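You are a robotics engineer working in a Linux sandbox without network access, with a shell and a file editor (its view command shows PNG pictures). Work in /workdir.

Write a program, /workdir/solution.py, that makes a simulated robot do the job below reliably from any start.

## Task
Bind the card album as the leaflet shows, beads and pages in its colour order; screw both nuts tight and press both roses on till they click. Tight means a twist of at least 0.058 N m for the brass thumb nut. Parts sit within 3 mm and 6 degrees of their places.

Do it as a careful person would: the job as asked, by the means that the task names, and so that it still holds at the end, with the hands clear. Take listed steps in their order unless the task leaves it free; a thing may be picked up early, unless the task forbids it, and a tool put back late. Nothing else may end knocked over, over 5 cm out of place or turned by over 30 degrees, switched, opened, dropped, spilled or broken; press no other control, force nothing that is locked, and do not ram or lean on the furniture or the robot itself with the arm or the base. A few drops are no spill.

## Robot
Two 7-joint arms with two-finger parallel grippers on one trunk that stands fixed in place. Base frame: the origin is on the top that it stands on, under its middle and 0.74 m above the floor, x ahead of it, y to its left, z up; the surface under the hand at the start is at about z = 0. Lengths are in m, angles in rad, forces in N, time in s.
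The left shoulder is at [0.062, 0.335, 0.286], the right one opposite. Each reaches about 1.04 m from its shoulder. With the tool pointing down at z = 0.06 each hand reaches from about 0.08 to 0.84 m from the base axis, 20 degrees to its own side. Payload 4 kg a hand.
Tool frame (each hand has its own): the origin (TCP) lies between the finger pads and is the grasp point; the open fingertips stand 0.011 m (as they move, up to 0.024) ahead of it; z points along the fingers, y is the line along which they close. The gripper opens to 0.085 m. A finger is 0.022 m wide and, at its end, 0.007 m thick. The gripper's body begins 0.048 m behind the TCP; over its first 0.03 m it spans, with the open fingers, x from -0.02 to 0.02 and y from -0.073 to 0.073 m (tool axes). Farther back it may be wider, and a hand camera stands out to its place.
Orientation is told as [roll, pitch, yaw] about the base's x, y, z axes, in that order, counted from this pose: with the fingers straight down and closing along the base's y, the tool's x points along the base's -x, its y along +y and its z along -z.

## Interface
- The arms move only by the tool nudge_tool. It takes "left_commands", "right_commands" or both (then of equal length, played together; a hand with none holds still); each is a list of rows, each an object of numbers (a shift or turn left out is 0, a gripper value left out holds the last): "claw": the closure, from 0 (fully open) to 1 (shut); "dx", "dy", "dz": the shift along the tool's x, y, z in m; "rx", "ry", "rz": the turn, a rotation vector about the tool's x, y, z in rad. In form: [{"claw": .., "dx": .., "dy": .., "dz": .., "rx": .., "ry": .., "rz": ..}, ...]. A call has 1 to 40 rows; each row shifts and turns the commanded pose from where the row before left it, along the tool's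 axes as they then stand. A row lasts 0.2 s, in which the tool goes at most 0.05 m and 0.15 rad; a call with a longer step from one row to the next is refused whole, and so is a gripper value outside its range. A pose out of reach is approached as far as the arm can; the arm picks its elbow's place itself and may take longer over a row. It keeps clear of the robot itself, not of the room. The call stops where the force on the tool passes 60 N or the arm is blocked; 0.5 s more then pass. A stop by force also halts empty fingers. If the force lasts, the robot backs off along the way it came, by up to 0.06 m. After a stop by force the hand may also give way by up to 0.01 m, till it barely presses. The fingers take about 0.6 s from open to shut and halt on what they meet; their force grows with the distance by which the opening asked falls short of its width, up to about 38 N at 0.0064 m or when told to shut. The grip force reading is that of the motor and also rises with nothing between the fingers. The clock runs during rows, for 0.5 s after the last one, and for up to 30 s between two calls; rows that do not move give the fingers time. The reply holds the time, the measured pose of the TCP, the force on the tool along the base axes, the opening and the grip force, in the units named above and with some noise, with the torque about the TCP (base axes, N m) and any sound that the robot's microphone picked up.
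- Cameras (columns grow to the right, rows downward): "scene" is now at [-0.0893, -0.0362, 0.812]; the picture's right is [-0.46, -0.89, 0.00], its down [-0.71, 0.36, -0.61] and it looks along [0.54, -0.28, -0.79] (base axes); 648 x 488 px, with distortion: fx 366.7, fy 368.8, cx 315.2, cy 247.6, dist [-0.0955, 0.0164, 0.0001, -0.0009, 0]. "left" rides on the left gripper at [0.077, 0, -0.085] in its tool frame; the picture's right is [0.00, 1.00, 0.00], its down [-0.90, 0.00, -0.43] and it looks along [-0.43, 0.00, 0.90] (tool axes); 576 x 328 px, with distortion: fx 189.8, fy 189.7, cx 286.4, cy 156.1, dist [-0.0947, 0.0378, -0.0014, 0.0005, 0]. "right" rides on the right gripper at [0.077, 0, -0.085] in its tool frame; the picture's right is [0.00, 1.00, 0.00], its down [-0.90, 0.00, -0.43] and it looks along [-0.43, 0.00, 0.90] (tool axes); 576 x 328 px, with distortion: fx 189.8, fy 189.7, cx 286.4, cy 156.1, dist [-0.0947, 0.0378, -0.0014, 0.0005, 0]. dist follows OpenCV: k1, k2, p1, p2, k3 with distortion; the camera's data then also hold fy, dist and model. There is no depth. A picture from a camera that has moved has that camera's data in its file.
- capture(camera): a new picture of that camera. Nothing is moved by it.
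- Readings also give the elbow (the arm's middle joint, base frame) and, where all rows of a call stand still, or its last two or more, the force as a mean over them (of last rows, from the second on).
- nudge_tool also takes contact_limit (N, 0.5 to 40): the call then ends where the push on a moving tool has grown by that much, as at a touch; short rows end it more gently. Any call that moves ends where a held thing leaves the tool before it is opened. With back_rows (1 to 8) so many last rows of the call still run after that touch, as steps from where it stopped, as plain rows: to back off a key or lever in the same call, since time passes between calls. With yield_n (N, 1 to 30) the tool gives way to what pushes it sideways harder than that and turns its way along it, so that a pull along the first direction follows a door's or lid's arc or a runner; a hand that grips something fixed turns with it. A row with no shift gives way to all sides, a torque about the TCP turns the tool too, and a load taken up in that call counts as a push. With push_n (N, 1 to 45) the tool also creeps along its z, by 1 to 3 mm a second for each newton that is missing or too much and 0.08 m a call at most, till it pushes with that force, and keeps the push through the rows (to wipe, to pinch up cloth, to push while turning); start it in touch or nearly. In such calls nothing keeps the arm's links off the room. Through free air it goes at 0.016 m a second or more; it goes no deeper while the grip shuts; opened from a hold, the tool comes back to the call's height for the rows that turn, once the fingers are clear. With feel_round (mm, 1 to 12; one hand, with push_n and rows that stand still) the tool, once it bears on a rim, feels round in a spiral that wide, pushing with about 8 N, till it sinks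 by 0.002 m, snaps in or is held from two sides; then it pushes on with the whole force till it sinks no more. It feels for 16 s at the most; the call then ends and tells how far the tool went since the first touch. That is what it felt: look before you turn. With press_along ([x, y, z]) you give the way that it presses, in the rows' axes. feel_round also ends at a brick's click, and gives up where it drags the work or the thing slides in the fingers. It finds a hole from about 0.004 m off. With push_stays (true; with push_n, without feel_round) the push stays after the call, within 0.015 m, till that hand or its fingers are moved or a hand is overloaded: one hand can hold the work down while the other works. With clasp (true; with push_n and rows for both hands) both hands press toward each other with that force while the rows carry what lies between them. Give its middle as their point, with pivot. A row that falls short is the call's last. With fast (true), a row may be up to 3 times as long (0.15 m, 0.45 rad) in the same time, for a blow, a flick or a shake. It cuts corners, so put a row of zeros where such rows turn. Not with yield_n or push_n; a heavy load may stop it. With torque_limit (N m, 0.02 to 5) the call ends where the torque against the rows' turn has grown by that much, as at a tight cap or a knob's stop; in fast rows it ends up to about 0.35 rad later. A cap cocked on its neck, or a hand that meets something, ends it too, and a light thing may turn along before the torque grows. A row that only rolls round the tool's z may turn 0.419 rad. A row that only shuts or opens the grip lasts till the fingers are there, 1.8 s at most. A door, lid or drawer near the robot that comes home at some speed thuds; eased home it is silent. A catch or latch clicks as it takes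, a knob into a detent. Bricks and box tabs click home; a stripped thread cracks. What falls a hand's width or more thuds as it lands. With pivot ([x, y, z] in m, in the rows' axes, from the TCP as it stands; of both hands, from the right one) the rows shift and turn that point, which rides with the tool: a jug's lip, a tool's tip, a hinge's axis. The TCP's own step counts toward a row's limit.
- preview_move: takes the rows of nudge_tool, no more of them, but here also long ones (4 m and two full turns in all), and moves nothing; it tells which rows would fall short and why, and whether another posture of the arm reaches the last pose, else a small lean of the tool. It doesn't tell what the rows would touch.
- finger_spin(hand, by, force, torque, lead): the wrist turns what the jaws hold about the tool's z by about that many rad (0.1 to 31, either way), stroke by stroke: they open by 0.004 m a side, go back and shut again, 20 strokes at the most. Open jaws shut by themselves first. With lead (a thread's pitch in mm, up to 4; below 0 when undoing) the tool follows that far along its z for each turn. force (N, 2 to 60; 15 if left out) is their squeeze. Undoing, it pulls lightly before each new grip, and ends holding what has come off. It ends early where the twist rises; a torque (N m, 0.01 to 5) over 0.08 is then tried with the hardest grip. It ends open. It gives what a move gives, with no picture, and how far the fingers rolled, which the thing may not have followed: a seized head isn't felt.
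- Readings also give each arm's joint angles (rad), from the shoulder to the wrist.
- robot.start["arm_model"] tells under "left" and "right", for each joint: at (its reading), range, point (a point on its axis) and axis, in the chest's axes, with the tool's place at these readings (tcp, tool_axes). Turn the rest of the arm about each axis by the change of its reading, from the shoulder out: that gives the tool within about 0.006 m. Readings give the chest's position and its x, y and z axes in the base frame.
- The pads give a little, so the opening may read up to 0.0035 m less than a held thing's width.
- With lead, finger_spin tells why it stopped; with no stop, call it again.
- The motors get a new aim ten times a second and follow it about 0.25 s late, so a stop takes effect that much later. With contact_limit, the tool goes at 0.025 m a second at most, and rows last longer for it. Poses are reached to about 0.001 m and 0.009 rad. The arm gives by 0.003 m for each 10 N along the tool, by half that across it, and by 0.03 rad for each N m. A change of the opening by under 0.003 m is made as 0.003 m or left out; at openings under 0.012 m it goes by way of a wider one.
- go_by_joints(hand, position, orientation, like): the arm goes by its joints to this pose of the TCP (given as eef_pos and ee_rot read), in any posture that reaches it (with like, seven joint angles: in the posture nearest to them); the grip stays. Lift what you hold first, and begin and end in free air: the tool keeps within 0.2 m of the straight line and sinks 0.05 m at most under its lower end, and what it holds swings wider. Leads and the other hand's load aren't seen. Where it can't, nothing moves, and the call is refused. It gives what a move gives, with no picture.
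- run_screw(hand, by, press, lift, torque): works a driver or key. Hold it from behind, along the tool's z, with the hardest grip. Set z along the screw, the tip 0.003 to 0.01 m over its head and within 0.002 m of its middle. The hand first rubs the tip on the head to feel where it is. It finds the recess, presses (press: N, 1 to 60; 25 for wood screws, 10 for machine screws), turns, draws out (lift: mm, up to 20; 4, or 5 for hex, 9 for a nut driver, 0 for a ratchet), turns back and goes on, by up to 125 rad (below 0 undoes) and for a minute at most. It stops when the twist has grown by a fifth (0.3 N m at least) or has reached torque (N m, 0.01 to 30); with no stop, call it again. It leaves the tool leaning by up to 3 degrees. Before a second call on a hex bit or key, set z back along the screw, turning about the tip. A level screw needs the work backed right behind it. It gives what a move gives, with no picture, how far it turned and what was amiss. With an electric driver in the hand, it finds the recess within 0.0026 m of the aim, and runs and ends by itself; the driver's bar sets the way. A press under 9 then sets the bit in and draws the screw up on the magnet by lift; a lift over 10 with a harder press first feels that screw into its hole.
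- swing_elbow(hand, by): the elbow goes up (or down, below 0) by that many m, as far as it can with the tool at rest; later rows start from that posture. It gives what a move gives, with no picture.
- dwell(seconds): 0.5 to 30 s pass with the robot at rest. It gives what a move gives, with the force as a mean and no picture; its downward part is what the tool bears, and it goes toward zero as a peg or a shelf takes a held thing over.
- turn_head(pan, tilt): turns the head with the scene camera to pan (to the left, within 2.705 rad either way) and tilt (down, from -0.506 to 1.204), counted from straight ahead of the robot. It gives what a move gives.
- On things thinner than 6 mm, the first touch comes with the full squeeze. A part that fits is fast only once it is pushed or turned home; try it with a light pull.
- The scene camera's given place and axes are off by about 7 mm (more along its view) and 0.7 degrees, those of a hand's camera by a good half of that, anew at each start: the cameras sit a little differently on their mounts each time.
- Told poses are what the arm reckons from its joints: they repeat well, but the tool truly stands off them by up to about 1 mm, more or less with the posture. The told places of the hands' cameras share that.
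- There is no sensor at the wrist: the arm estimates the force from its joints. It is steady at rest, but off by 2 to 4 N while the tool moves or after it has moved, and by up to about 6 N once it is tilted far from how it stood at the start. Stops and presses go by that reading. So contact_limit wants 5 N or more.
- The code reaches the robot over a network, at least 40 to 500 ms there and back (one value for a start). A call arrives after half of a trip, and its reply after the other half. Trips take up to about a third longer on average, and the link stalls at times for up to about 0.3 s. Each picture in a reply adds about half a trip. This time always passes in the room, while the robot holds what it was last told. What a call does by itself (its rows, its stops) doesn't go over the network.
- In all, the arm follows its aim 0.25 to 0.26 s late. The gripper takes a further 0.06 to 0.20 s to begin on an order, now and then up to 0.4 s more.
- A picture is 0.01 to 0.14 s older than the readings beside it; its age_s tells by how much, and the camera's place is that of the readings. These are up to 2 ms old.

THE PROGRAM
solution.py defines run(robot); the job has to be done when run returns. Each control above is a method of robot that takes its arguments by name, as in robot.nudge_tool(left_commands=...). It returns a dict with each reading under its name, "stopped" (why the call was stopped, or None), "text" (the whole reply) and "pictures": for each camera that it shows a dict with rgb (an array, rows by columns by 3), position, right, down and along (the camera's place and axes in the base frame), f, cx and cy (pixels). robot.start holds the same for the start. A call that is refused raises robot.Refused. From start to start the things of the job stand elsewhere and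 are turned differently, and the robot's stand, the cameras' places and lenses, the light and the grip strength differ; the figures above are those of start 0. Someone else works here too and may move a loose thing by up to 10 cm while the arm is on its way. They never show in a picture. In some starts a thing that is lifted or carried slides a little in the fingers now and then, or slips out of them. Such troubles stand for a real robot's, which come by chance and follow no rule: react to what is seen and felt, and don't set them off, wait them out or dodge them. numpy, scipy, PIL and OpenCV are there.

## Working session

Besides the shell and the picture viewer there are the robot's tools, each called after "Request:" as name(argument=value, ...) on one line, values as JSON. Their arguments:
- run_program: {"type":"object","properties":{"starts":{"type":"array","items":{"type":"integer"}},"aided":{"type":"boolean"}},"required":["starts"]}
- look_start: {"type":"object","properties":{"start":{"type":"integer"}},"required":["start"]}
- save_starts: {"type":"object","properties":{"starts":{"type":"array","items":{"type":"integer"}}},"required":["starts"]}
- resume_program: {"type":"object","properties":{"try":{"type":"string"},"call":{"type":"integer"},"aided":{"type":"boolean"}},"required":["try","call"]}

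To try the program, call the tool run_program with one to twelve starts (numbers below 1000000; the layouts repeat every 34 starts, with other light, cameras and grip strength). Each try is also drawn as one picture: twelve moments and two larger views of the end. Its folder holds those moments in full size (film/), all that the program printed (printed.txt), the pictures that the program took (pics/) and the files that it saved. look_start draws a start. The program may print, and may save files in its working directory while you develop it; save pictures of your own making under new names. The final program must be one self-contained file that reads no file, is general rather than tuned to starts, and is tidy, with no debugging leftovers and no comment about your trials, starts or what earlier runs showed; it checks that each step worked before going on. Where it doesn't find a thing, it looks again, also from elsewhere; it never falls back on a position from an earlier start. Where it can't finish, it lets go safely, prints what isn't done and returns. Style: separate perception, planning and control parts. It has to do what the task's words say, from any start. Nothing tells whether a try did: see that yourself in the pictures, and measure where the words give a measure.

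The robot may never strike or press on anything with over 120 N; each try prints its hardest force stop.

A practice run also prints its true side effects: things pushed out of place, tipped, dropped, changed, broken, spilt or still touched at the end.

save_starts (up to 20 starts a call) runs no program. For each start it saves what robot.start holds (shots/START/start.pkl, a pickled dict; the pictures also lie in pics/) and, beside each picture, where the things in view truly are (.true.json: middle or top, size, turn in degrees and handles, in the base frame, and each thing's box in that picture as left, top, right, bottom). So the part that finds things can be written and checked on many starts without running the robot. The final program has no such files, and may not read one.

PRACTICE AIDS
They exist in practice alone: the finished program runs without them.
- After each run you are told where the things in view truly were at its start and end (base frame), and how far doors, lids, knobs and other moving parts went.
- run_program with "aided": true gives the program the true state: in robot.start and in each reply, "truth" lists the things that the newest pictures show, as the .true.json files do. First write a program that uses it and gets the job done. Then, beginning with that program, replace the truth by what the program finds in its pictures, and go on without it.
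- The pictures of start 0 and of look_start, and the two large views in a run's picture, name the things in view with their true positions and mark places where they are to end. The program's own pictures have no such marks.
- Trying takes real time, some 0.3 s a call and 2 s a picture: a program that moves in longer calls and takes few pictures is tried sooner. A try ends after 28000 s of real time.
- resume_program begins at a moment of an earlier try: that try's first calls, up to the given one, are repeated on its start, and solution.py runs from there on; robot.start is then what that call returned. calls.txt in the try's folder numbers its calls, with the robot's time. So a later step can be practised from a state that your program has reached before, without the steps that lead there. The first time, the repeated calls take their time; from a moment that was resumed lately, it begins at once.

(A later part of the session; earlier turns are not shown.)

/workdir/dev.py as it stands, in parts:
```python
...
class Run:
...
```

Request:
run_program(starts=[200,201,202,203,204,205,206,207,208,209,210,211], aided=true)

```text
start 200: the program ran to its end; ended at 283 s after 133 calls; force stops 0; side effects: none; picture: runs/014_start200/film.png
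truly, at the start (base frame, m): album back cover middle [0.56, -0.15, 0.044], turned 0.0 degrees; spacer bead middle [0.486, -0.053, 0.011], turned -7.0 degrees; spacer bead middle [0.71, -0.254, 0.011], turned -159.0 degrees; album page middle [0.835, -0.115, 0.012], turned 2.0 degrees; spacer bead middle [0.446, -0.292, 0.011], turned 83.0 degrees; spacer bead middle [0.651, -0.194, 0.011], turned 126.0 degrees; album page middle [0.285, -0.275, 0.012], turned -3.0 degrees; spacer bead middle [0.39, -0.1, 0.011], turned 0.0 degrees; spacer bead middle [0.72, -0.181, 0.011], turned 17.0 degrees; album page middle [0.285, -0.115, 0.012], turned 1.0 degrees; spacer bead middle [0.473, -0.362, 0.011], turned 33.0 degrees; spacer bead middle [0.422, -0.352, 0.011], turned 95.0 degrees; album page middle [0.904, -0.278, 0.012], turned 70.0 degrees; spacer bead middle [0.39, -0.16, 0.011], turned 0.0 degrees; spacer bead middle [0.376, -0.385, 0.009], turned 107.0 degrees; album front cover middle [0.583, -0.319, 0.013], turned 162.0 degrees
truly, at the end (base frame, m): album back cover middle [0.561, -0.15, 0.044], turned 0.0 degrees; spacer bead middle [0.511, -0.185, 0.016], turned -8.0 degrees; spacer bead middle [0.71, -0.254, 0.011], turned -159.0 degrees; album page middle [0.561, -0.149, 0.027], turned 0.0 degrees; spacer bead middle [0.511, -0.113, 0.028], turned 82.0 degrees; spacer bead middle [0.511, -0.186, 0.028], turned 125.0 degrees; album page middle [0.285, -0.275, 0.012], turned -3.0 degrees; spacer bead middle [0.39, -0.1, 0.011], turned 0.0 degrees; spacer bead middle [0.512, -0.114, 0.016], turned 21.0 degrees; album page middle [0.285, -0.115, 0.012], turned 1.0 degrees; spacer bead middle [0.473, -0.362, 0.011], turned 33.0 degrees; spacer bead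 middle [0.422, -0.352, 0.011], turned 95.0 degrees; album page middle [0.904, -0.278, 0.012], turned 70.0 degrees; spacer bead middle [0.39, -0.16, 0.011], turned 0.0 degrees; spacer bead middle [0.376, -0.385, 0.009], turned 107.0 degrees; album front cover middle [0.583, -0.319, 0.013], turned 162.0 degrees
eUp(f"no {kind} could be taken")
<run_path>.GaveUp: no blue page could be taken

start 201: the program ran to its end; ended at 117 s after 58 calls; force stops 0; side effects: none; picture: runs/014_start201/film.png
truly, at the start (base frame, m): album back cover middle [0.485, -0.166, 0.044], turned 89.0 degrees; spacer bead middle [0.431, -0.011, 0.008], turned 173.0 degrees; spacer bead middle [0.782, -0.361, 0.011], turned -42.0 degrees; album page middle [0.798, -0.055, 0.012], turned -164.0 degrees; spacer bead middle [0.629, -0.377, 0.011], turned 80.0 degrees; spacer bead middle [0.191, -0.373, 0.011], turned 32.0 degrees; album page middle [0.196, -0.281, 0.012], turned -2.0 degrees; spacer bead middle [0.329, -0.132, 0.011], turned 128.0 degrees; spacer bead middle [0.742, -0.337, 0.011], turned 143.0 degrees; album page middle [0.194, -0.121, 0.012], turned 2.0 degrees; spacer bead middle [0.37, -0.25, 0.011], turned 12.0 degrees; spacer bead middle [0.303, -0.266, 0.011], turned 82.0 degrees; album page middle [0.779, -0.24, 0.012], turned -95.0 degrees; spacer bead middle [0.573, -0.254, 0.011], turned 67.0 degrees; spacer bead middle [0.289, -0.181, 0.011], turned -24.0 degrees; album front cover middle [0.472, -0.313, 0.013], turned 2.0 degrees
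truly, at the end (base frame, m): album back cover middle [0.485, -0.167, 0.044], turned 90.0 degrees; spacer bead middle [0.431, -0.011, 0.008], turned 173.0 degrees; spacer bead middle [0.782, -0.361, 0.011], turned -42.0 degrees; album page middle [0.798, -0.055, 0.012], turned -164.0 degrees; spacer bead middle [0.629, -0.377, 0.011], turned 80.0 degrees; spacer bead middle [0.191, -0.373, 0.011], turned 32.0 degrees; album page middle [0.196, -0.281, 0.012], turned -2.0 degrees; spacer bead middle [0.449, -0.216, 0.016], turned 111.0 degrees; spacer bead middle [0.742, -0.337, 0.011], turned 143.0 degrees; album page middle [0.194, -0.121, 0.012], turned 2.0 degrees; spacer bead middle [0.37, -0.25, 0.011], turned 12.0 degrees; spacer bead middle [0.303, -0.266, 0.011], turned 82.0 degrees; album page middle [0.779, -0.24, 0.012], turned -95.0 degrees; spacer bead middle [0.521, -0.217, 0.016], turned 67.0 degrees; spacer bead middle [0.289, -0.181, 0.011], turned -24.0 degrees; album front cover middle [0.472, -0.313, 0.013], turned 2.0 degrees
Up(f"no {kind} could be taken")
<run_path>.GaveUp: no green page could be taken

start 202: the program ran to its end; ended at 639 s after 351 calls; force stops 0; side effects: none; picture: runs/014_start202/film.png
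truly, at the start (base frame, m): album back cover middle [0.56, -0.15, 0.044], turned 0.0 degrees; spacer bead middle [0.473, -0.059, 0.011], turned -37.0 degrees; spacer bead middle [0.673, -0.198, 0.011], turned -161.0 degrees; album page middle [0.871, -0.125, 0.012], turned 60.0 degrees; spacer bead middle [0.747, -0.356, 0.011], turned 49.0 degrees; spacer bead middle [0.443, -0.336, 0.011], turned 112.0 degrees; album page middle [0.265, -0.299, 0.012], turned 127.0 degrees; spacer bead middle [0.527, -0.047, 0.011], turned 28.0 degrees; spacer bead middle [0.729, -0.216, 0.011], turned 45.0 degrees; album page middle [0.285, -0.115, 0.012], turned 1.0 degrees; spacer bead middle [0.399, -0.171, 0.011], turned -80.0 degrees; spacer bead middle [0.676, -0.347, 0.011], turned -86.0 degrees; album page middle [0.904, -0.298, 0.012], turned 96.0 degrees; spacer bead middle [0.457, -0.272, 0.011], turned 106.0 degrees; spacer bead middle [0.44, -0.22, 0.011], turned 0.0 degrees; album front cover middle [0.56, -0.31, 0.013], turned 1.0 degrees
truly, at the end (base frame, m): album back cover middle [0.561, -0.149, 0.044], turned 1.0 degrees; spacer bead middle [0.512, -0.185, 0.041], turned -36.0 degrees; spacer bead middle [0.511, -0.113, 0.016], turned -158.0 degrees; album page middle [0.561, -0.148, 0.027], turned 1.0 degrees; spacer bead middle [0.51, -0.114, 0.053], turned 50.0 degrees; spacer bead middle [0.511, -0.114, 0.028], turned 113.0 degrees; album page middle [0.561, -0.148, 0.04], turned 1.0 degrees; spacer bead middle [0.512, -0.186, 0.016], turned 26.0 degrees; spacer bead middle [0.51, -0.113, 0.065], turned 46.0 degrees; album page middle [0.561, -0.148, 0.052], turned 1.0 degrees; spacer bead middle [0.512, -0.186, 0.028], turned -79.0 degrees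; spacer bead middle [0.512, -0.185, 0.053], turned -84.0 degrees; album page middle [0.562, -0.148, 0.064], turned 1.0 degrees; spacer bead middle [0.512, -0.185, 0.065], turned 108.0 degrees; spacer bead middle [0.51, -0.113, 0.041], turned 1.0 degrees; album front cover middle [0.56, -0.31, 0.013], turned 1.0 degrees
p(f"no {kind} could be taken")
<run_path>.GaveUp: no front cover could be taken

start 203: the program ran to its end; ended at 658 s after 347 calls; force stops 0; side effects: none; picture: runs/014_start203/film.png
truly, at the start (base frame, m): album back cover middle [0.562, -0.151, 0.044], turned -1.0 degrees; spacer bead middle [0.688, -0.019, 0.009], turned 31.0 degrees; spacer bead middle [0.76, -0.384, 0.011], turned 167.0 degrees; album page middle [0.909, -0.107, 0.012], turned -166.0 degrees; spacer bead middle [0.654, -0.189, 0.011], turned 82.0 degrees; spacer bead middle [0.332, -0.277, 0.011], turned -50.0 degrees; album page middle [0.232, -0.276, 0.012], turned 84.0 degrees; spacer bead middle [0.379, -0.021, 0.011], turned 18.0 degrees; spacer bead middle [0.688, -0.291, 0.011], turned 35.0 degrees; album page middle [0.288, -0.111, 0.012], turned 0.0 degrees; spacer bead middle [0.687, -0.255, 0.011], turned -5.0 degrees; spacer bead middle [0.464, -0.174, 0.011], turned -140.0 degrees; album page middle [0.835, -0.281, 0.012], turned -3.0 degrees; spacer bead middle [0.312, -0.375, 0.011], turned 51.0 degrees; spacer bead middle [0.459, -0.243, 0.011], turned 126.0 degrees; album front cover middle [0.559, -0.311, 0.013], turned 0.0 degrees
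truly, at the end (base frame, m): album back cover middle [0.564, -0.152, 0.044], turned 0.0 degrees; spacer bead middle [0.688, -0.019, 0.009], turned 31.0 degrees; spacer bead middle [0.514, -0.116, 0.041], turned 178.0 degrees; album page middle [0.565, -0.153, 0.027], turned 0.0 degrees; spacer bead middle [0.514, -0.188, 0.028], turned 82.0 degrees; spacer bead middle [0.514, -0.116, 0.053], turned -50.0 degrees; album page middle [0.565, -0.152, 0.04], turned 0.0 degrees; spacer bead middle [0.515, -0.188, 0.041], turned 29.0 degrees; spacer bead middle [0.515, -0.116, 0.016], turned 85.0 degrees; album page middle [0.564, -0.152, 0.052], turned 0.0 degrees; spacer bead middle [0.514, -0.188, 0.053], turned -5.0 degrees; spacer bead middle [0.515, -0.117, 0.028], turned -140.0 degrees; album page middle [0.564, -0.153, 0.064], turned 0.0 degrees; spacer bead middle [0.515, -0.189, 0.065], turned 51.0 degrees; spacer bead middle [0.514, -0.188, 0.016], turned 126.0 degrees; album front cover middle [0.559, -0.311, 0.013], turned 0.0 degrees
eUp(f"no {kind} could be taken")
<run_path>.GaveUp: no pink bead could be taken

start 204: the program ran to its end; ended at 535 s after 360 calls; force stops 0; side effects: none; picture: runs/014_start204/film.png
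truly, at the start (base frame, m): album back cover middle [0.56, -0.15, 0.044], turned 0.0 degrees; spacer bead middle [0.522, -0.04, 0.011], turned 46.0 degrees; spacer bead middle [0.673, -0.388, 0.005], turned -113.0 degrees; album page middle [0.803, -0.091, 0.012], turned -47.0 degrees; spacer bead middle [0.794, -0.364, 0.011], turned -126.0 degrees; spacer bead middle [0.383, -0.358, 0.011], turned -155.0 degrees; album page middle [0.27, -0.329, 0.012], turned 60.0 degrees; spacer bead middle [0.423, -0.022, 0.011], turned 119.0 degrees; spacer bead middle [0.68, -0.171, 0.011], turned -171.0 degrees; album page middle [0.281, -0.137, 0.012], turned -159.0 degrees; spacer bead middle [0.448, -0.343, 0.011], turned -100.0 degrees; spacer bead middle [0.706, -0.353, 0.011], turned 132.0 degrees; album page middle [0.89, -0.298, 0.012], turned 7.0 degrees; spacer bead middle [0.684, -0.253, 0.011], turned 177.0 degrees; spacer bead middle [0.381, -0.291, 0.011], turned -86.0 degrees; album front cover middle [0.56, -0.31, 0.013], turned 1.0 degrees
truly, at the end (base frame, m): album back cover middle [0.561, -0.149, 0.044], turned 0.0 degrees; spacer bead middle [0.512, -0.186, 0.016], turned 47.0 degrees; spacer bead middle [0.512, -0.186, 0.065], turned -122.0 degrees; album page middle [0.561, -0.149, 0.027], turned 0.0 degrees; spacer bead middle [0.511, -0.113, 0.053], turned -125.0 degrees; spacer bead middle [0.511, -0.185, 0.053], turned -156.0 degrees; album page middle [0.561, -0.149, 0.04], turned 0.0 degrees; spacer bead middle [0.423, -0.022, 0.011], turned 119.0 degrees; spacer bead middle [0.511, -0.185, 0.041], turned 180.0 degrees; album page middle [0.562, -0.149, 0.052], turned 0.0 degrees; spacer bead middle [0.511, -0.185, 0.028], turned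 -101.0 degrees; spacer bead middle [0.511, -0.114, 0.028], turned 132.0 degrees; album page middle [0.561, -0.15, 0.064], turned 0.0 degrees; spacer bead middle [0.511, -0.114, 0.016], turned 177.0 degrees; spacer bead middle [0.511, -0.113, 0.041], turned -85.0 degrees; album front cover middle [0.56, -0.31, 0.013], turned 1.0 degrees
eUp(f"no {kind} could be taken")
<run_path>.GaveUp: no pink bead could be taken

start 205: the program ran to its end; ended at 867 s after 419 calls; force stops 0; side effects: none; picture: runs/014_start205/film.png
truly, at the start (base frame, m): album back cover middle [0.56, -0.15, 0.044], turned 0.0 degrees; spacer bead middle [0.525, -0.048, 0.011], turned -25.0 degrees; spacer bead middle [0.667, -0.346, 0.011], turned -180.0 degrees; album page middle [0.89, -0.06, 0.012], turned -33.0 degrees; spacer bead middle [0.69, -0.388, 0.008], turned -83.0 degrees; spacer bead middle [0.397, -0.385, 0.009], turned -131.0 degrees; album page middle [0.294, -0.298, 0.012], turned 172.0 degrees; spacer bead middle [0.458, -0.076, 0.011], turned -65.0 degrees; spacer bead middle [0.742, -0.33, 0.011], turned -169.0 degrees; album page middle [0.285, -0.115, 0.012], turned 1.0 degrees; spacer bead middle [0.408, -0.25, 0.011], turned -161.0 degrees; spacer bead middle [0.446, -0.252, 0.011], turned -114.0 degrees; album page middle [0.902, -0.281, 0.012], turned 179.0 degrees; spacer bead middle [0.423, -0.344, 0.011], turned -75.0 degrees; spacer bead middle [0.452, -0.39, 0.005], turned 56.0 degrees; album front cover middle [0.56, -0.31, 0.013], turned 1.0 degrees
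truly, at the end (base frame, m): album back cover middle [0.555, -0.148, 0.044], turned -1.0 degrees; spacer bead middle [0.504, -0.183, 0.016], turned -24.0 degrees; spacer bead middle [0.504, -0.183, 0.041], turned 179.0 degrees; album page middle [0.555, -0.147, 0.027], turned -1.0 degrees; spacer bead middle [0.504, -0.183, 0.053], turned -94.0 degrees; spacer bead middle [0.505, -0.111, 0.053], turned -133.0 degrees; album page middle [0.555, -0.147, 0.04], turned -1.0 degrees; spacer bead middle [0.506, -0.111, 0.016], turned -67.0 degrees; spacer bead middle [0.504, -0.182, 0.066], turned -168.0 degrees; album page middle [0.555, -0.147, 0.052], turned 0.0 degrees; spacer bead middle [0.505, -0.111, 0.028], turned -131.0 degrees; spacer bead middle [0.504, -0.183, 0.028], turned -112.0 degrees; album page middle [0.555, -0.147, 0.065], turned 0.0 degrees; spacer bead middle [0.505, -0.111, 0.041], turned -76.0 degrees; spacer bead middle [0.505, -0.111, 0.065], turned 46.0 degrees; album front cover middle [0.555, -0.147, 0.078], turned -1.0 degrees
y", line 1763, in _screw
    raise GaveUp('nut exp')
<run_path>.GaveUp: nut exp

start 206: the program ran to its end; ended at 462 s after 223 calls; force stops 0; side effects: none; picture: runs/014_start206/film.png
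truly, at the start (base frame, m): album back cover middle [0.524, -0.153, 0.044], turned 109.0 degrees; spacer bead middle [0.349, -0.021, 0.009], turned 61.0 degrees; spacer bead middle [0.746, -0.231, 0.011], turned 148.0 degrees; album page middle [0.886, -0.107, 0.012], turned -86.0 degrees; spacer bead middle [0.707, -0.369, 0.011], turned -169.0 degrees; spacer bead middle [0.364, -0.316, 0.011], turned 54.0 degrees; album page middle [0.272, -0.282, 0.012], turned -96.0 degrees; spacer bead middle [0.446, -0.012, 0.008], turned -5.0 degrees; spacer bead middle [0.673, -0.252, 0.011], turned -75.0 degrees; album page middle [0.295, -0.121, 0.012], turned 2.0 degrees; spacer bead middle [0.606, -0.322, 0.011], turned -165.0 degrees; spacer bead middle [0.743, -0.371, 0.011], turned -89.0 degrees; album page middle [0.881, -0.279, 0.012], turned -144.0 degrees; spacer bead middle [0.363, -0.216, 0.011], turned -110.0 degrees; spacer bead middle [0.352, -0.384, 0.011], turned -108.0 degrees; album front cover middle [0.511, -0.327, 0.013], turned -168.0 degrees
truly, at the end (base frame, m): album back cover middle [0.525, -0.154, 0.044], turned 109.0 degrees; spacer bead middle [0.349, -0.021, 0.009], turned 61.0 degrees; spacer bead middle [0.746, -0.231, 0.011], turned 148.0 degrees; album page middle [0.525, -0.154, 0.027], turned 110.0 degrees; spacer bead middle [0.507, -0.213, 0.028], turned 161.0 degrees; spacer bead middle [0.373, -0.363, 0.011], turned 35.0 degrees; album page middle [0.655, -0.301, 0.012], turned -83.0 degrees; spacer bead middle [0.446, -0.012, 0.008], turned -5.0 degrees; spacer bead middle [0.507, -0.213, 0.016], turned -75.0 degrees; album page middle [0.295, -0.121, 0.012], turned 2.0 degrees; spacer bead middle [0.575, -0.189,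 0.028], turned -165.0 degrees; spacer bead middle [0.743, -0.371, 0.011], turned -89.0 degrees; album page middle [0.881, -0.279, 0.012], turned -144.0 degrees; spacer bead middle [0.576, -0.189, 0.016], turned -121.0 degrees; spacer bead middle [0.352, -0.384, 0.011], turned -108.0 degrees; album front cover middle [0.511, -0.327, 0.013], turned -168.0 degrees
              ^^^^^^^^^^^^^^^^^^^^^^^^^^^^^^^^^^^^
RuntimeError: dev time limit

start 207: the program ran to its end; ended at 131 s after 74 calls; force stops 0; side effects: none; picture: runs/014_start207/film.png
truly, at the start (base frame, m): album back cover middle [0.61, -0.15, 0.044], turned 0.0 degrees; spacer bead middle [0.442, -0.088, 0.011], turned -51.0 degrees; spacer bead middle [0.725, -0.165, 0.011], turned -159.0 degrees; album page middle [0.853, -0.122, 0.012], turned -85.0 degrees; spacer bead middle [0.747, -0.297, 0.011], turned -12.0 degrees; spacer bead middle [0.367, -0.372, 0.011], turned -42.0 degrees; album page middle [0.261, -0.277, 0.012], turned 75.0 degrees; spacer bead middle [0.521, -0.056, 0.011], turned -103.0 degrees; spacer bead middle [0.716, -0.212, 0.011], turned -176.0 degrees; album page middle [0.335, -0.115, 0.012], turned 1.0 degrees; spacer bead middle [0.472, -0.201, 0.011], turned 170.0 degrees; spacer bead middle [0.48, -0.33, 0.011], turned 98.0 degrees; album page middle [0.879, -0.302, 0.012], turned 64.0 degrees; spacer bead middle [0.493, -0.248, 0.011], turned -7.0 degrees; spacer bead middle [0.432, -0.331, 0.011], turned 129.0 degrees; album front cover middle [0.615, -0.333, 0.013], turned -163.0 degrees
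truly, at the end (base frame, m): album back cover middle [0.61, -0.15, 0.044], turned 0.0 degrees; spacer bead middle [0.442, -0.088, 0.011], turned -51.0 degrees; spacer bead middle [0.56, -0.186, 0.016], turned -158.0 degrees; album page middle [0.666, -0.282, 0.017], turned -85.0 degrees; spacer bead middle [0.747, -0.297, 0.011], turned -12.0 degrees; spacer bead middle [0.367, -0.372, 0.011], turned -42.0 degrees; album page middle [0.261, -0.277, 0.012], turned 75.0 degrees; spacer bead middle [0.521, -0.056, 0.011], turned -103.0 degrees; spacer bead middle [0.56, -0.115, 0.016], turned -175.0 degrees; album page middle [0.335, -0.115, 0.012], turned 1.0 degrees; spacer bead middle [0.472, -0.201, 0.011], turned 170.0 degrees; spacer bead middle [0.48, -0.33, 0.011], turned 98.0 degrees; album page middle [0.879, -0.302, 0.012], turned 64.0 degrees; spacer bead middle [0.493, -0.248, 0.011], turned -7.0 degrees; spacer bead middle [0.432, -0.331, 0.011], turned 129.0 degrees; album front cover middle [0.615, -0.333, 0.013], turned -163.0 degrees
Up(f"no {kind} could be taken")
<run_path>.GaveUp: no green page could be taken

start 208: the program ran to its end; ended at 594 s after 376 calls; force stops 0; side effects: none; picture: runs/014_start208/film.png
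truly, at the start (base frame, m): album back cover middle [0.553, -0.147, 0.044], turned 1.0 degrees; spacer bead middle [0.372, -0.022, 0.011], turned 112.0 degrees; spacer bead middle [0.792, -0.379, 0.009], turned -48.0 degrees; album page middle [0.828, -0.108, 0.012], turned 3.0 degrees; spacer bead middle [0.395, -0.229, 0.011], turned -59.0 degrees; spacer bead middle [0.273, -0.374, 0.011], turned 65.0 degrees; album page middle [0.28, -0.276, 0.012], turned -2.0 degrees; spacer bead middle [0.464, -0.043, 0.011], turned 24.0 degrees; spacer bead middle [0.688, -0.311, 0.011], turned 114.0 degrees; album page middle [0.278, -0.116, 0.012], turned 2.0 degrees; spacer bead middle [0.454, -0.389, 0.008], turned -172.0 degrees; spacer bead middle [0.851, -0.016, 0.011], turned -96.0 degrees; album page middle [0.892, -0.279, 0.012], turned 175.0 degrees; spacer bead middle [0.412, -0.334, 0.011], turned 121.0 degrees; spacer bead middle [0.672, -0.218, 0.011], turned 52.0 degrees; album front cover middle [0.548, -0.336, 0.013], turned -99.0 degrees
truly, at the end (base frame, m): album back cover middle [0.557, -0.148, 0.044], turned 1.0 degrees; spacer bead middle [0.508, -0.185, 0.065], turned 114.0 degrees; album page middle [0.557, -0.148, 0.027], turned 1.0 degrees; spacer bead middle [0.508, -0.185, 0.028], turned -59.0 degrees; spacer bead middle [0.506, -0.113, 0.028], turned 68.0 degrees; album page middle [0.556, -0.148, 0.04], turned 1.0 degrees; spacer bead middle [0.508, -0.185, 0.016], turned 25.0 degrees; spacer bead middle [0.508, -0.185, 0.041], turned 115.0 degrees; album page middle [0.557, -0.148, 0.052], turned 1.0 degrees; spacer bead middle [0.508, -0.185, 0.053], turned -112.0 degrees; spacer bead middle [0.507, -0.113, 0.053], turned -94.0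 degrees; album page middle [0.557, -0.148, 0.064], turned 1.0 degrees; spacer bead middle [0.507, -0.113, 0.041], turned 70.0 degrees; spacer bead middle [0.506, -0.113, 0.016], turned 53.0 degrees; album front cover middle [0.548, -0.336, 0.013], turned -99.0 degrees; brass thumb nut middle [0.414, -0.058, 0.013], turned -167.0 degrees
eUp(f"no {kind} could be taken")
<run_path>.GaveUp: no pink bead could be taken

start 209: the program ran to its end; ended at 688 s after 387 calls; force stops 0; side effects: none; picture: runs/014_start209/film.png
truly, at the start (base frame, m): album back cover middle [0.56, -0.15, 0.044], turned 0.0 degrees; spacer bead middle [0.4, -0.069, 0.011], turned 173.0 degrees; spacer bead middle [0.707, -0.166, 0.011], turned -8.0 degrees; album page middle [0.863, -0.101, 0.012], turned -149.0 degrees; spacer bead middle [0.699, -0.23, 0.011], turned 83.0 degrees; spacer bead middle [0.46, -0.281, 0.011], turned -82.0 degrees; album page middle [0.299, -0.326, 0.012], turned -34.0 degrees; spacer bead middle [0.445, -0.107, 0.011], turned -13.0 degrees; spacer bead middle [0.651, -0.197, 0.011], turned 148.0 degrees; album page middle [0.285, -0.115, 0.012], turned 1.0 degrees; spacer bead middle [0.671, -0.313, 0.011], turned 153.0 degrees; spacer bead middle [0.688, -0.271, 0.011], turned -60.0 degrees; album page middle [0.835, -0.275, 0.012], turned -2.0 degrees; spacer bead middle [0.454, -0.223, 0.011], turned -160.0 degrees; spacer bead middle [0.411, -0.385, 0.009], turned 93.0 degrees; album front cover middle [0.56, -0.31, 0.013], turned 1.0 degrees
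truly, at the end (base frame, m): album back cover middle [0.56, -0.151, 0.044], turned 0.0 degrees; spacer bead middle [0.509, -0.186, 0.066], turned 173.0 degrees; album page middle [0.559, -0.151, 0.027], turned -1.0 degrees; spacer bead middle [0.51, -0.114, 0.028], turned -66.0 degrees; album page middle [0.56, -0.151, 0.04], turned -1.0 degrees; spacer bead middle [0.51, -0.115, 0.016], turned -14.0 degrees; album page middle [0.56, -0.151, 0.052], turned -1.0 degrees; spacer bead middle [0.51, -0.114, 0.053], turned 156.0 degrees; album page middle [0.56, -0.151, 0.065], turned -1.0 degrees; spacer bead middle [0.51, -0.115, 0.041], turned -159.0 degrees; spacer bead middle [0.51, -0.114, 0.065], turned 70.0 degrees; album front cover middle [0.56, -0.15, 0.078], turned 0.0 degrees; brass thumb nut middle [0.51, -0.187, 0.082], turned 32.0 degrees; brass thumb nut middle [0.675, -0.071, 0.013], turned -63.0 degrees; snap-on rose middle [0.42, -0.295, 0.013], turned 0.0 degrees; snap-on rose middle [0.734, -0.384, 0.012], turned 92.0 degrees
y", line 1763, in _screw
    raise GaveUp('nut exp')
<run_path>.GaveUp: nut exp

start 210: the program ran to its end; ended at 845 s after 409 calls; force stops 0; side effects: none; picture: runs/014_start210/film.png
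truly, at the start (base frame, m): album back cover middle [0.56, -0.15, 0.044], turned 0.0 degrees; spacer bead middle [0.649, -0.096, 0.011], turned -122.0 degrees; spacer bead middle [0.8, -0.375, 0.011], turned 144.0 degrees; album page middle [0.887, -0.062, 0.012], turned 117.0 degrees; spacer bead middle [0.748, -0.291, 0.011], turned 161.0 degrees; spacer bead middle [0.4, -0.318, 0.011], turned -3.0 degrees; album page middle [0.232, -0.277, 0.012], turned -37.0 degrees; spacer bead middle [0.704, -0.011, 0.005], turned -89.0 degrees; spacer bead middle [0.747, -0.252, 0.011], turned 65.0 degrees; album page middle [0.287, -0.087, 0.012], turned 157.0 degrees; spacer bead middle [0.389, -0.247, 0.011], turned -56.0 degrees; spacer bead middle [0.652, -0.193, 0.011], turned -38.0 degrees; album page middle [0.835, -0.241, 0.012], turned -91.0 degrees; spacer bead middle [0.628, -0.345, 0.011], turned 49.0 degrees; spacer bead middle [0.428, -0.204, 0.011], turned -6.0 degrees; album front cover middle [0.505, -0.326, 0.013], turned -173.0 degrees
truly, at the end (base frame, m): album back cover middle [0.559, -0.152, 0.044], turned -2.0 degrees; spacer bead middle [0.507, -0.186, 0.016], turned -124.0 degrees; spacer bead middle [0.51, -0.114, 0.065], turned 142.0 degrees; album page middle [0.559, -0.152, 0.027], turned -3.0 degrees; spacer bead middle [0.511, -0.114, 0.053], turned 158.0 degrees; spacer bead middle [0.508, -0.185, 0.053], turned -5.0 degrees; album page middle [0.559, -0.152, 0.04], turned -3.0 degrees; spacer bead middle [0.508, -0.186, 0.066], turned -89.0 degrees; spacer bead middle [0.51, -0.114, 0.041], turned 53.0 degrees; album page middle [0.559, -0.152, 0.052], turned -2.0 degrees; spacer bead middle [0.511, -0.114, 0.028], turned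 -58.0 degrees; spacer bead middle [0.507, -0.185, 0.028], turned -40.0 degrees; album page middle [0.558, -0.152, 0.065], turned -3.0 degrees; spacer bead middle [0.508, -0.186, 0.041], turned 47.0 degrees; spacer bead middle [0.511, -0.114, 0.016], turned -9.0 degrees; album front cover middle [0.559, -0.151, 0.078], turned -2.0 degrees
y", line 1763, in _screw
    raise GaveUp('nut exp')
<run_path>.GaveUp: nut exp

start 211: the program ran to its end; ended at 502 s after 257 calls; force stops 0; side effects: none; picture: runs/014_start211/film.png
truly, at the start (base frame, m): album back cover middle [0.556, -0.149, 0.044], turned -1.0 degrees; spacer bead middle [0.668, -0.031, 0.011], turned 132.0 degrees; spacer bead middle [0.666, -0.217, 0.011], turned 55.0 degrees; album page middle [0.876, -0.07, 0.012], turned 41.0 degrees; spacer bead middle [0.67, -0.331, 0.011], turned -100.0 degrees; spacer bead middle [0.45, -0.197, 0.011], turned 172.0 degrees; album page middle [0.215, -0.318, 0.012], turned -155.0 degrees; spacer bead middle [0.57, -0.058, 0.011], turned -159.0 degrees; spacer bead middle [0.64, -0.367, 0.011], turned 28.0 degrees; album page middle [0.282, -0.11, 0.012], turned 0.0 degrees; spacer bead middle [0.464, -0.389, 0.008], turned -6.0 degrees; spacer bead middle [0.825, -0.389, 0.008], turned 179.0 degrees; album page middle [0.83, -0.277, 0.012], turned -3.0 degrees; spacer bead middle [0.652, -0.261, 0.011], turned 10.0 degrees; spacer bead middle [0.359, -0.356, 0.011], turned -96.0 degrees; album front cover middle [0.554, -0.309, 0.013], turned 0.0 degrees
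truly, at the end (base frame, m): album back cover middle [0.559, -0.15, 0.044], turned -1.0 degrees; spacer bead middle [0.51, -0.113, 0.041], turned 131.0 degrees; spacer bead middle [0.51, -0.113, 0.016], turned 55.0 degrees; album page middle [0.559, -0.149, 0.027], turned -1.0 degrees; spacer bead middle [0.51, -0.112, 0.028], turned -102.0 degrees; spacer bead middle [0.509, -0.184, 0.028], turned 171.0 degrees; album page middle [0.559, -0.149, 0.04], turned -1.0 degrees; spacer bead middle [0.509, -0.184, 0.016], turned -159.0 degrees; spacer bead middle [0.64, -0.367, 0.011], turned 28.0 degrees; album page middle [0.559, -0.149, 0.052], turned -1.0 degrees; spacer bead middle [0.509, -0.185, 0.053], turned -34.0 degrees; spacer bead middle [0.825, -0.389, 0.008], turned 179.0 degrees; album page middle [0.83, -0.277, 0.012], turned -3.0 degrees; spacer bead middle [0.509, -0.184, 0.041], turned 9.0 degrees; spacer bead middle [0.359, -0.356, 0.011], turned -96.0 degrees; album front cover middle [0.554, -0.309, 0.013], turned 0.0 degrees
Up(f"no {kind} could be taken")
<run_path>.GaveUp: no white bead could be taken
```

```bash
cd /workdir; for s in 205 209 210; do echo == $s; grep -A30 '===== front' runs/014_start$s/notes.txt | grep -v -E "File|return|\^|raise" | cut -c1-1100 | head -40; done
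```

```text
== 205
c374 p88 t673 ===== front cover 0
c374 p88 t673 swing -0.857 0.021
c377 p89 t677 examined front cover [ 0.5601 -0.3092  0.0054] 0.784 0.853
c379 p90 t680 hover [ 0.0107 -0.0698  0.0046] 0.850 0.915
c381 p90 t683 gripped 0.022 [ 35.8  -11.92  28.9 ] [ 35.8  -12.43  28.88]
c385 p91 t696 held [0.1392 0.5322 0.2423] [11.15  0.74 -3.44] 0.871
c387 p92 t697 held [ 0.0074  0.403  -0.1064] [-4.06  2.5  -0.25] 0.814
c387 p92 t697 posts 0.707 [-0.19  0.07 -0.16  0.07]
c388 p92 t699 lined up [0.0625 0.4231 0.1372] [3.94 3.48 2.72]
c390 p93 t700 held [-0.0534 -0.2978 -0.0942] [0.5773 0.1398 0.4259] 0.849
c390 p93 t700 holes [-6.14 -5.89]
c393 p94 t707 held [0.2568 0.0184 0.4367] [-2.21  1.31 -0.44] 0.812
c393 p94 t707 holes [-12.27 -12.  ]
c393 p94 t707 threaded True 0.171 [ 1.  -0.7 -0.8]
c397 p95 t710 album [-0.0612  0.1598  0.    ] 1.893 [ 0.1227  0.5716 -0.0093] 0.005 0.825
c397 p95 t710 seated [0.1238 0.5151 0.0391] 0.828
c397 p95 t710 ===== nut 0
c399 p96 t713 examined nut [ 0.621 -0.029  0.006] 0.000 0.815
c401 p97 t716 hover [-0.02  1.62 -0.01] 0.702 1.000
c403 p97 t719 gripped 0.025 [ 0.37 -0.   25.23] [ 0.37  0.2  25.23]
c406 p98 t723 held [0.3404 0.598  0.5396] [ 0. -0.  0.] 0.550
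c406 p98 t723 posts 0.620 [0.22 0.01 0.18 0.01]
c407 p98 t724 lined up [ 0.0694  0.1032 -0.0658] [-0.03  3.   -5.37]
c408 p98 t726   stop: nudge_tool stopped in row 3 (right hand): the force on the tool changed by as muc [0.5076, -0.1852, 0.1055] [1.5, 0.8, -0.4]
c408 p98 t726 nut touch -3.266 [ 1.5  0.8 -0.4]
c410 p99 t748 spin -3.866 None {'stopped': None, 't': 748.5, 'right_eef_pos': [0.506, -0.1846, 0.1049], 'right_ee_rot': [-0.004, -0.004, -3.131], 'right_wrist_force': [-0.7, -0.8, -2.9], 'right_mean force': [-0.71, -0.88, -2.85], 'right_wrist_torque': [0.11, -0.28, -0.24], 'right_gripper_width': 0.0381, 'right_gripper_force': 0.0, 'right_joint angles': [0.426, 0.613, 0.176, 1.723, -0.145, 0.822, -0.171], 'right_elbow': [0.283, -0.2348, 0.63], 'chest position': [0.0002, -0.0001, 0.2857], 'chest axes': [[1.0, 0.0, 0.0], [0.0, 1.0, 0.0], [0.0, 0.0, 1.0]], 'head pan, tilt': [-0.215, 0.929], 'fingers rolled': 6.283, 'strokes': 3} t: 748.5
left_eef_pos: [0.3991, 0.13, 0.5286]
left_ee_rot: [-0.003, -0.005, -0.002]
left_wrist_force: [-0.9, 1.8, -0.6]
left_mean force: [-0.91, 1.9, -0.53]
left_wrist_torque: [-0.4, -0.23, 0.15]
== 209
c341 p85 t505 ===== front cover 0
c343 p86 t507 examined front cover [ 0.5594 -0.3099  0.0057] 0.000 0.835
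c345 p87 t510 hover [ 0.2197  0.2972 -0.022 ] 0.820 0.915
c347 p87 t513 gripped 0.022 [ 37.07 -12.01  28.87] [ 37.07 -12.58  28.87]
c350 p88 t516 held [ 0.2195 -0.2986  0.494 ] [ 3.99  1.37 -3.17] 0.825
c352 p89 t517 held [-0.097  -0.0673 -0.3956] [-0.18 -0.3  -1.25] 0.823
c352 p89 t517 posts 0.730 [-0.12  0.04 -0.01  0.04]
c354 p89 t520 lined up [ 0.1816  0.3446 -0.7525] [3.17 1.33 0.69]
c356 p90 t521 held [-0.0402  0.5828  0.4029] [-5.63 -2.67  0.81] 0.831
c356 p90 t521 holes [-6.83 -6.34]
c359 p91 t527 held [ 0.1081 -0.2621 -0.3182] [3.01 6.88 0.59] 0.790
c359 p91 t527 holes [-12.39 -12.04]
c359 p91 t527 threaded True 0.047 [-0.1 -0.3  1.5]
c363 p92 t531 album [0.2774 0.2033 0.    ] -1.690 [0.7084 0.6185 0.2175] 0.003 0.861
c363 p92 t531 seated [0.6203 0.5926 0.2769] 0.785
c363 p92 t531 ===== nut 0
c365 p93 t534 examined nut [ 0.5298 -0.0333  0.006 ] 0.000 0.804
c367 p94 t536 hover [ 0.2737 -0.1915 -0.0157] 0.692 1.000
c369 p94 t539 gripped 0.024 [ 0.49  0.   25.45] [ 0.49  0.29 25.45]
c372 p95 t543 held [-0.0009  0.1338  0.0082] [ 0. -0. -0.] 0.626
c372 p95 t543 posts 0.551 [ 0.08 -0.    0.5  -0.  ]
c375 p95 t546 lined up [ 0.178  -0.1205 -0.0609] [-0.   -0.    1.53]
c376 p95 t548   stop: nudge_tool stopped in row 3 (right hand): the force on the tool changed by as muc [0.5112, -0.1867, 0.1048] [0.3, -0.1, -0.7]
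c376 p95 t548 nut touch -3.661 [ 0.3 -0.1 -0.7]
c378 p96 t570 spin -4.961 None {'stopped': None, 't': 570.0, 'right_eef_pos': [0.5109, -0.1866, 0.1035], 'right_ee_rot': [0.002, 0.003, -3.127], 'right_wrist_force': [1.4, 0.5, -1.3], 'right_mean force': [1.42, 0.5, -1.61], 'right_wrist_torque': [-0.09, 0.19, 0.07], 'right_gripper_width': 0.0376, 'right_gripper_force': 0.0, 'right_joint angles': [0.255, 0.621, -0.079, 1.709, 0.066, 0.812, -0.351], 'right_elbow': [0.298, -0.2741, 0.6279], 'chest position': [0.0, -0.0, 0.2859], 'chest axes': [[1.0, 0.0, 0.0], [0.0, 1.0, 0.0], [0.0, 0.0, 1.0]], 'head pan, tilt': [-0.49, 0.97], 'fingers rolled': 6.283, 'strokes': 3} t: 570.0
left_eef_pos: [0.3994, 0.1301, 0.528]
left_ee_rot: [-0.002, -0.002, 0.0]
left_wrist_force: [0.7, -1.1, -0.2]
left_mean force: [0.86, -1.27, -0.08]
left_wrist_torque: [0.2, -0.08, -0.05]
left_gripper_width: 0.0851
== 210
c364 p87 t630 ===== front cover 0
c366 p88 t637 examined front cover [ 0.5047 -0.3264  0.0056] 0.000 0.845
c366 p88 t637 swing -0.104 -0.062
c369 p89 t641 hover [ 0.1798 -0.0899  0.1298] 0.811 0.915
c371 p89 t645 gripped 0.022 [ 36.98 -12.08  28.31] [ 36.98 -11.84  28.29]
c374 p90 t652 held [-0.2207 -0.1241  0.5263] [ 2.37 -1.71 -0.77] 0.862
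c374 p90 t652 swing -1.429 0.115
c377 p91 t656 held [-0.5581  0.1261  0.2678] [ 0.09 -2.28 -2.03] 0.800
c377 p91 t656 posts 0.683 [ 0.03  0.16 -0.01  0.16]
c378 p91 t657 lined up [0.1152 0.3154 0.133 ] [ 4.51  3.64 -2.47]
c380 p92 t659 held [ 0.4118  0.151  -0.3382] [-4.48  1.05  0.86] 0.833
c380 p92 t659 holes [-6.74 -6.09]
c383 p93 t665 held [-0.1222  0.0166  0.3592] [ 2.24  2.49 -1.55] 0.803
c383 p93 t665 holes [-12.47 -12.13]
c383 p93 t665 threaded True -0.188 [-0.9 -0.5  1. ]
c387 p94 t670 album [-0.2082 -0.0603  0.    ] -2.772 [ 0.2251  0.885  -0.1474] 0.001 0.835
c387 p94 t670 seated [ 0.2339  0.8532 -0.1343] 0.817
c387 p94 t670 ===== nut 0
c389 p95 t673 examined nut [ 0.6222 -0.0407  0.006 ] 0.000 0.899
c391 p96 t675 hover [-1.01 -0.53 -0.03] 0.759 1.000
c393 p96 t679 gripped 0.024 [-0.5  -0.   25.56] [-0.5  -0.56 25.56]
c396 p97 t682 held [-0.0289  0.1505  0.0127] [ 0. -0.  0.] 0.611
c396 p97 t682 posts 0.695 [ 0.15 -0.13  0.08 -0.13]
c397 p97 t684 lined up [0.0967 0.1355 0.0276] [1.98 2.02 0.19]
c398 p97 t685   stop: nudge_tool stopped in row 4 (right hand): the force on the tool changed by as muc [0.5105, -0.1859, 0.1051] [0.4, 0.3, -0.5]
c398 p97 t685 nut touch -3.472 [ 0.4  0.3 -0.5]
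c400 p98 t717 spin -4.672 None {'stopped': None, 't': 717.0, 'right_eef_pos': [0.5103, -0.1866, 0.1039], 'right_ee_rot': [0.004, -0.003, 0.016], 'right_wrist_force': [0.9, -0.3, -1.5], 'right_mean force': [0.92, -0.14, -1.48], 'right_wrist_torque': [0.09, 0.22, -0.11], 'right_gripper_width': 0.0375, 'right_gripper_force': 0.1, 'right_joint angles': [0.85, 0.754, 0.885, 1.737, -0.693, 0.99, -2.822], 'right_elbow': [0.2579, -0.116, 0.5889], 'chest position': [0.0, -0.0001, 0.2857], 'chest axes': [[1.0, 0.0, 0.0], [0.0, 1.0, 0.0], [0.0, 0.0, 1.0]], 'head pan, tilt': [-0.262, 0.963], 'fingers rolled': 6.283, 'strokes': 3} t: 717.0
left_eef_pos: [0.3997, 0.1302, 0.5277]
left_ee_rot: [-0.004, -0.009, -0.002]
left_wrist_force: [-0.6, -2.9, -0.9]
left_mean force: [-0.71, -2.9, -0.9]
```

```bash
cd /workdir; for s in 200 201 202 203 204 207 208 211; do echo == $s; tac runs/014_start$s/notes.txt | sed '/=====/q' | tac | grep -E '^c[0-9]' | grep -v swing | cut -c1-170 | head -24; done
```

```text
== 200
c133 p33 t282 end; cpu 32.225
== 201
c58 p16 t116 end; cpu 13.338
== 202
c351 p85 t639 end; cpu 31.555
== 203
c347 p84 t658 end; cpu 29.763
== 204
c360 p86 t535 end; cpu 28.228
== 207
c74 p19 t130 end; cpu 14.796
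== 208
c376 p93 t594 end; cpu 38.032
== 211
c257 p63 t501 end; cpu 23.888
```

```bash
cd /workdir; ls -l --time-style=full-iso runs/014_start*/notes.txt runs/014_start*/solution.py | awk '{print $7,$9}' | cut -c1-8,19- | paste - - ; cat > last.sh <<'E'
for d in "$@"; do echo == $d; grep -E '^c[0-9]' runs/$d/notes.txt | tac | sed '/=====/q' | tac | grep -v swing | cut -c1-150 | head -${N:-20}; done
E
bash last.sh 014_start{200,201,202,203,204,207,208,211}
```

```text
12:28:30 runs/014_start200/notes.txt	12:10:10 runs/014_start200/solution.py
12:15:25 runs/014_start201/notes.txt	12:09:41 runs/014_start201/solution.py
13:07:21 runs/014_start202/notes.txt	12:10:42 runs/014_start202/solution.py
13:06:07 runs/014_start203/notes.txt	12:10:44 runs/014_start203/solution.py
12:57:37 runs/014_start204/notes.txt	12:10:15 runs/014_start204/solution.py
13:49:21 runs/014_start205/notes.txt	12:10:15 runs/014_start205/solution.py
12:39:23 runs/014_start206/notes.txt	12:09:44 runs/014_start206/solution.py
12:17:24 runs/014_start207/notes.txt	12:10:45 runs/014_start207/solution.py
13:05:22 runs/014_start208/notes.txt	12:10:42 runs/014_start208/solution.py
13:41:51 runs/014_start209/notes.txt	12:10:10 runs/014_start209/solution.py
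13:49:29 runs/014_start210/notes.txt	12:09:43 runs/014_start210/solution.py
12:51:12 runs/014_start211/notes.txt	12:09:44 runs/014_start211/solution.py
== 014_start200
c133 p33 t282 ===== blue page 0
c133 p33 t282 Traceback (most recent call last):
c133 p33 t282 end; cpu 32.225
== 014_start201
c58 p16 t116 ===== green page 0
c58 p16 t116 Traceback (most recent call last):
c58 p16 t116 end; cpu 13.338
== 014_start202
c351 p85 t639 ===== front cover 0
c351 p85 t639 Traceback (most recent call last):
c351 p85 t639 end; cpu 31.555
== 014_start203
c347 p84 t658 ===== pink bead 1
c347 p84 t658 Traceback (most recent call last):
c347 p84 t658 end; cpu 29.763
== 014_start204
c360 p86 t535 ===== pink bead 1
c360 p86 t535 Traceback (most recent call last):
c360 p86 t535 end; cpu 28.228
== 014_start207
c60 p16 t109 ===== green page 0
c62 p17 t111 examined green page [ 0.8543 -0.1219  0.0059] 0.665 0.795
c62 p17 t111 bring near green page 0.000 -30.000
c64 p18 t113 hover [-0.2619  0.7043  0.0461] 0.772 1.000
c66 p18 t116 gripped 0.022 [26.1  35.31 20.25] [26.19 35.53 20.42]
c69 p18 t122   stop: nudge_tool stopped in row 4 (right hand): the force on the tool changed by as muc [0.6795, -0.3171, 0.042] [-2.0, -1.0, 3.3]
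c74 p19 t130 examined green page [ 0.6661 -0.2821  0.0099] 3.955 0.886
c74 p19 t130 Traceback (most recent call last):
c74 p19 t130 end; cpu 14.796
== 014_start208
c376 p93 t594 ===== pink bead 1
c376 p93 t594 Traceback (most recent call last):
c376 p93 t594 end; cpu 38.032
== 014_start211
c257 p63 t501 ===== white bead 1
c257 p63 t501 Traceback (most recent call last):
c257 p63 t501 end; cpu 23.888
```

```bash
cd /workdir; python - <<'E'
from dev import *
for s in (205,209,210):
    r=Run(f'014_start{s}')
    print('==',s)
    for l in r.log:
        if l[1]=='finger_spin':
            d=l[3]; tx=d['text'].split('\n'); extra=[t for t in tx if not t.startswith(('left','right_','chest','head','t:'))]
            print(l[0],d['t'],d['right_eef_pos'],d['right_ee_rot'],d['stopped'],extra, [ (x['name'] if 'name' in x else x) for x in d.get('truth',[])][:0])
E
grep -h -E "missed|caught|lost|search" runs/014_start*/notes.txt | awk '{print $4,$5,$6}' | sort | uniq -c; grep -c "threaded True" runs/014_start*/notes.txt; grep -E "lost|missed|caught|left the" runs/014_start*/notes.txt | cut -c6-200
```

```text
== 205
410 748.5 [0.506, -0.1846, 0.1049] [-0.004, -0.004, -3.131] None ['fingers rolled: 6.283', 'strokes: 3'] []
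412 771.2 [0.5059, -0.183, 0.1037] [-0.003, -0.002, 0.011] None ['fingers rolled: 6.283', 'strokes: 3'] []
414 803.0 [0.5056, -0.1828, 0.1026] [-0.003, -0.002, 0.011] None ['fingers rolled: 6.283', 'strokes: 3'] []
416 835.1 [0.5043, -0.1821, 0.1027] [0.002, -0.003, 0.009] None ['fingers rolled: 6.283', 'strokes: 3'] []
418 866.9 [0.5043, -0.1829, 0.1015] [0.007, -0.002, 0.009] None ['fingers rolled: 6.283', 'strokes: 3'] []
== 209
378 570.0 [0.5109, -0.1866, 0.1035] [0.002, 0.003, -3.127] None ['fingers rolled: 6.283', 'strokes: 3'] []
380 592.7 [0.5107, -0.1868, 0.1031] [-0.007, -0.005, 0.019] None ['fingers rolled: 6.283', 'strokes: 3'] []
382 624.5 [0.5105, -0.187, 0.1022] [-0.009, -0.003, 0.02] None ['fingers rolled: 6.283', 'strokes: 3'] []
384 656.0 [0.5087, -0.1866, 0.1016] [-0.007, -0.002, 0.026] None ['fingers rolled: 6.283', 'strokes: 3'] []
386 687.5 [0.5084, -0.1867, 0.1007] [-0.007, 0.002, 0.032] None ['fingers rolled: 6.283', 'strokes: 3'] []
== 210
400 717.0 [0.5103, -0.1866, 0.1039] [0.004, -0.003, 0.016] None ['fingers rolled: 6.283', 'strokes: 3'] []
402 749.0 [0.5099, -0.1863, 0.1037] [-0.005, -0.009, 0.021] None ['fingers rolled: 6.283', 'strokes: 3'] []
404 780.9 [0.5086, -0.1857, 0.1033] [-0.012, -0.007, 0.024] None ['fingers rolled: 6.283', 'strokes: 3'] []
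406 813.0 [0.5071, -0.1856, 0.1029] [-0.011, -0.007, 0.033] None ['fingers rolled: 6.283', 'strokes: 3'] []
408 845.1 [0.5068, -0.1854, 0.1023] [-0.003, -0.01, 0.032] None ['fingers rolled: 6.283', 'strokes: 3'] []
      2 lost blue page
      1 lost white bead
      3 search  
runs/014_start200/notes.txt:5
runs/014_start201/notes.txt:2
runs/014_start202/notes.txt:14
runs/014_start203/notes.txt:13
runs/014_start204/notes.txt:13
runs/014_start205/notes.txt:15
runs/014_start206/notes.txt:5
runs/014_start207/notes.txt:2
runs/014_start208/notes.txt:13
runs/014_start209/notes.txt:15
runs/014_start210/notes.txt:15
runs/014_start211/notes.txt:10
014_start206/notes.txt:c199 p47 t414   stop: nudge_tool stopped in row 4 (right hand): the held thing left the tool; the comma [0.6661, -0.318, 0.1293] [-0.7, 1.0, -1.2]
014_start206/notes.txt:c199 p47 t414 lost blue page [ 0.6661 -0.318   0.1293]
014_start206/notes.txt:c212 p52 t440   stop: nudge_tool stopped in row 4 (right hand): the held thing left the tool; the comma [0.6672, -0.3229, 0.1301] [0.3, -0.1, -2.1]
014_start206/notes.txt:c212 p52 t440 lost blue page [ 0.6672 -0.3229  0.1301]
014_start208/notes.txt:c232 p59 t369   stop: nudge_tool stopped in row 4 (right hand): the held thing left the tool; the comma [0.4542, -0.3934, 0.1302] [0.0, 2.5, 1.7]
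014_start208/notes.txt:c232 p59 t369 lost white bead [ 0.4542 -0.3934  0.1302]
```

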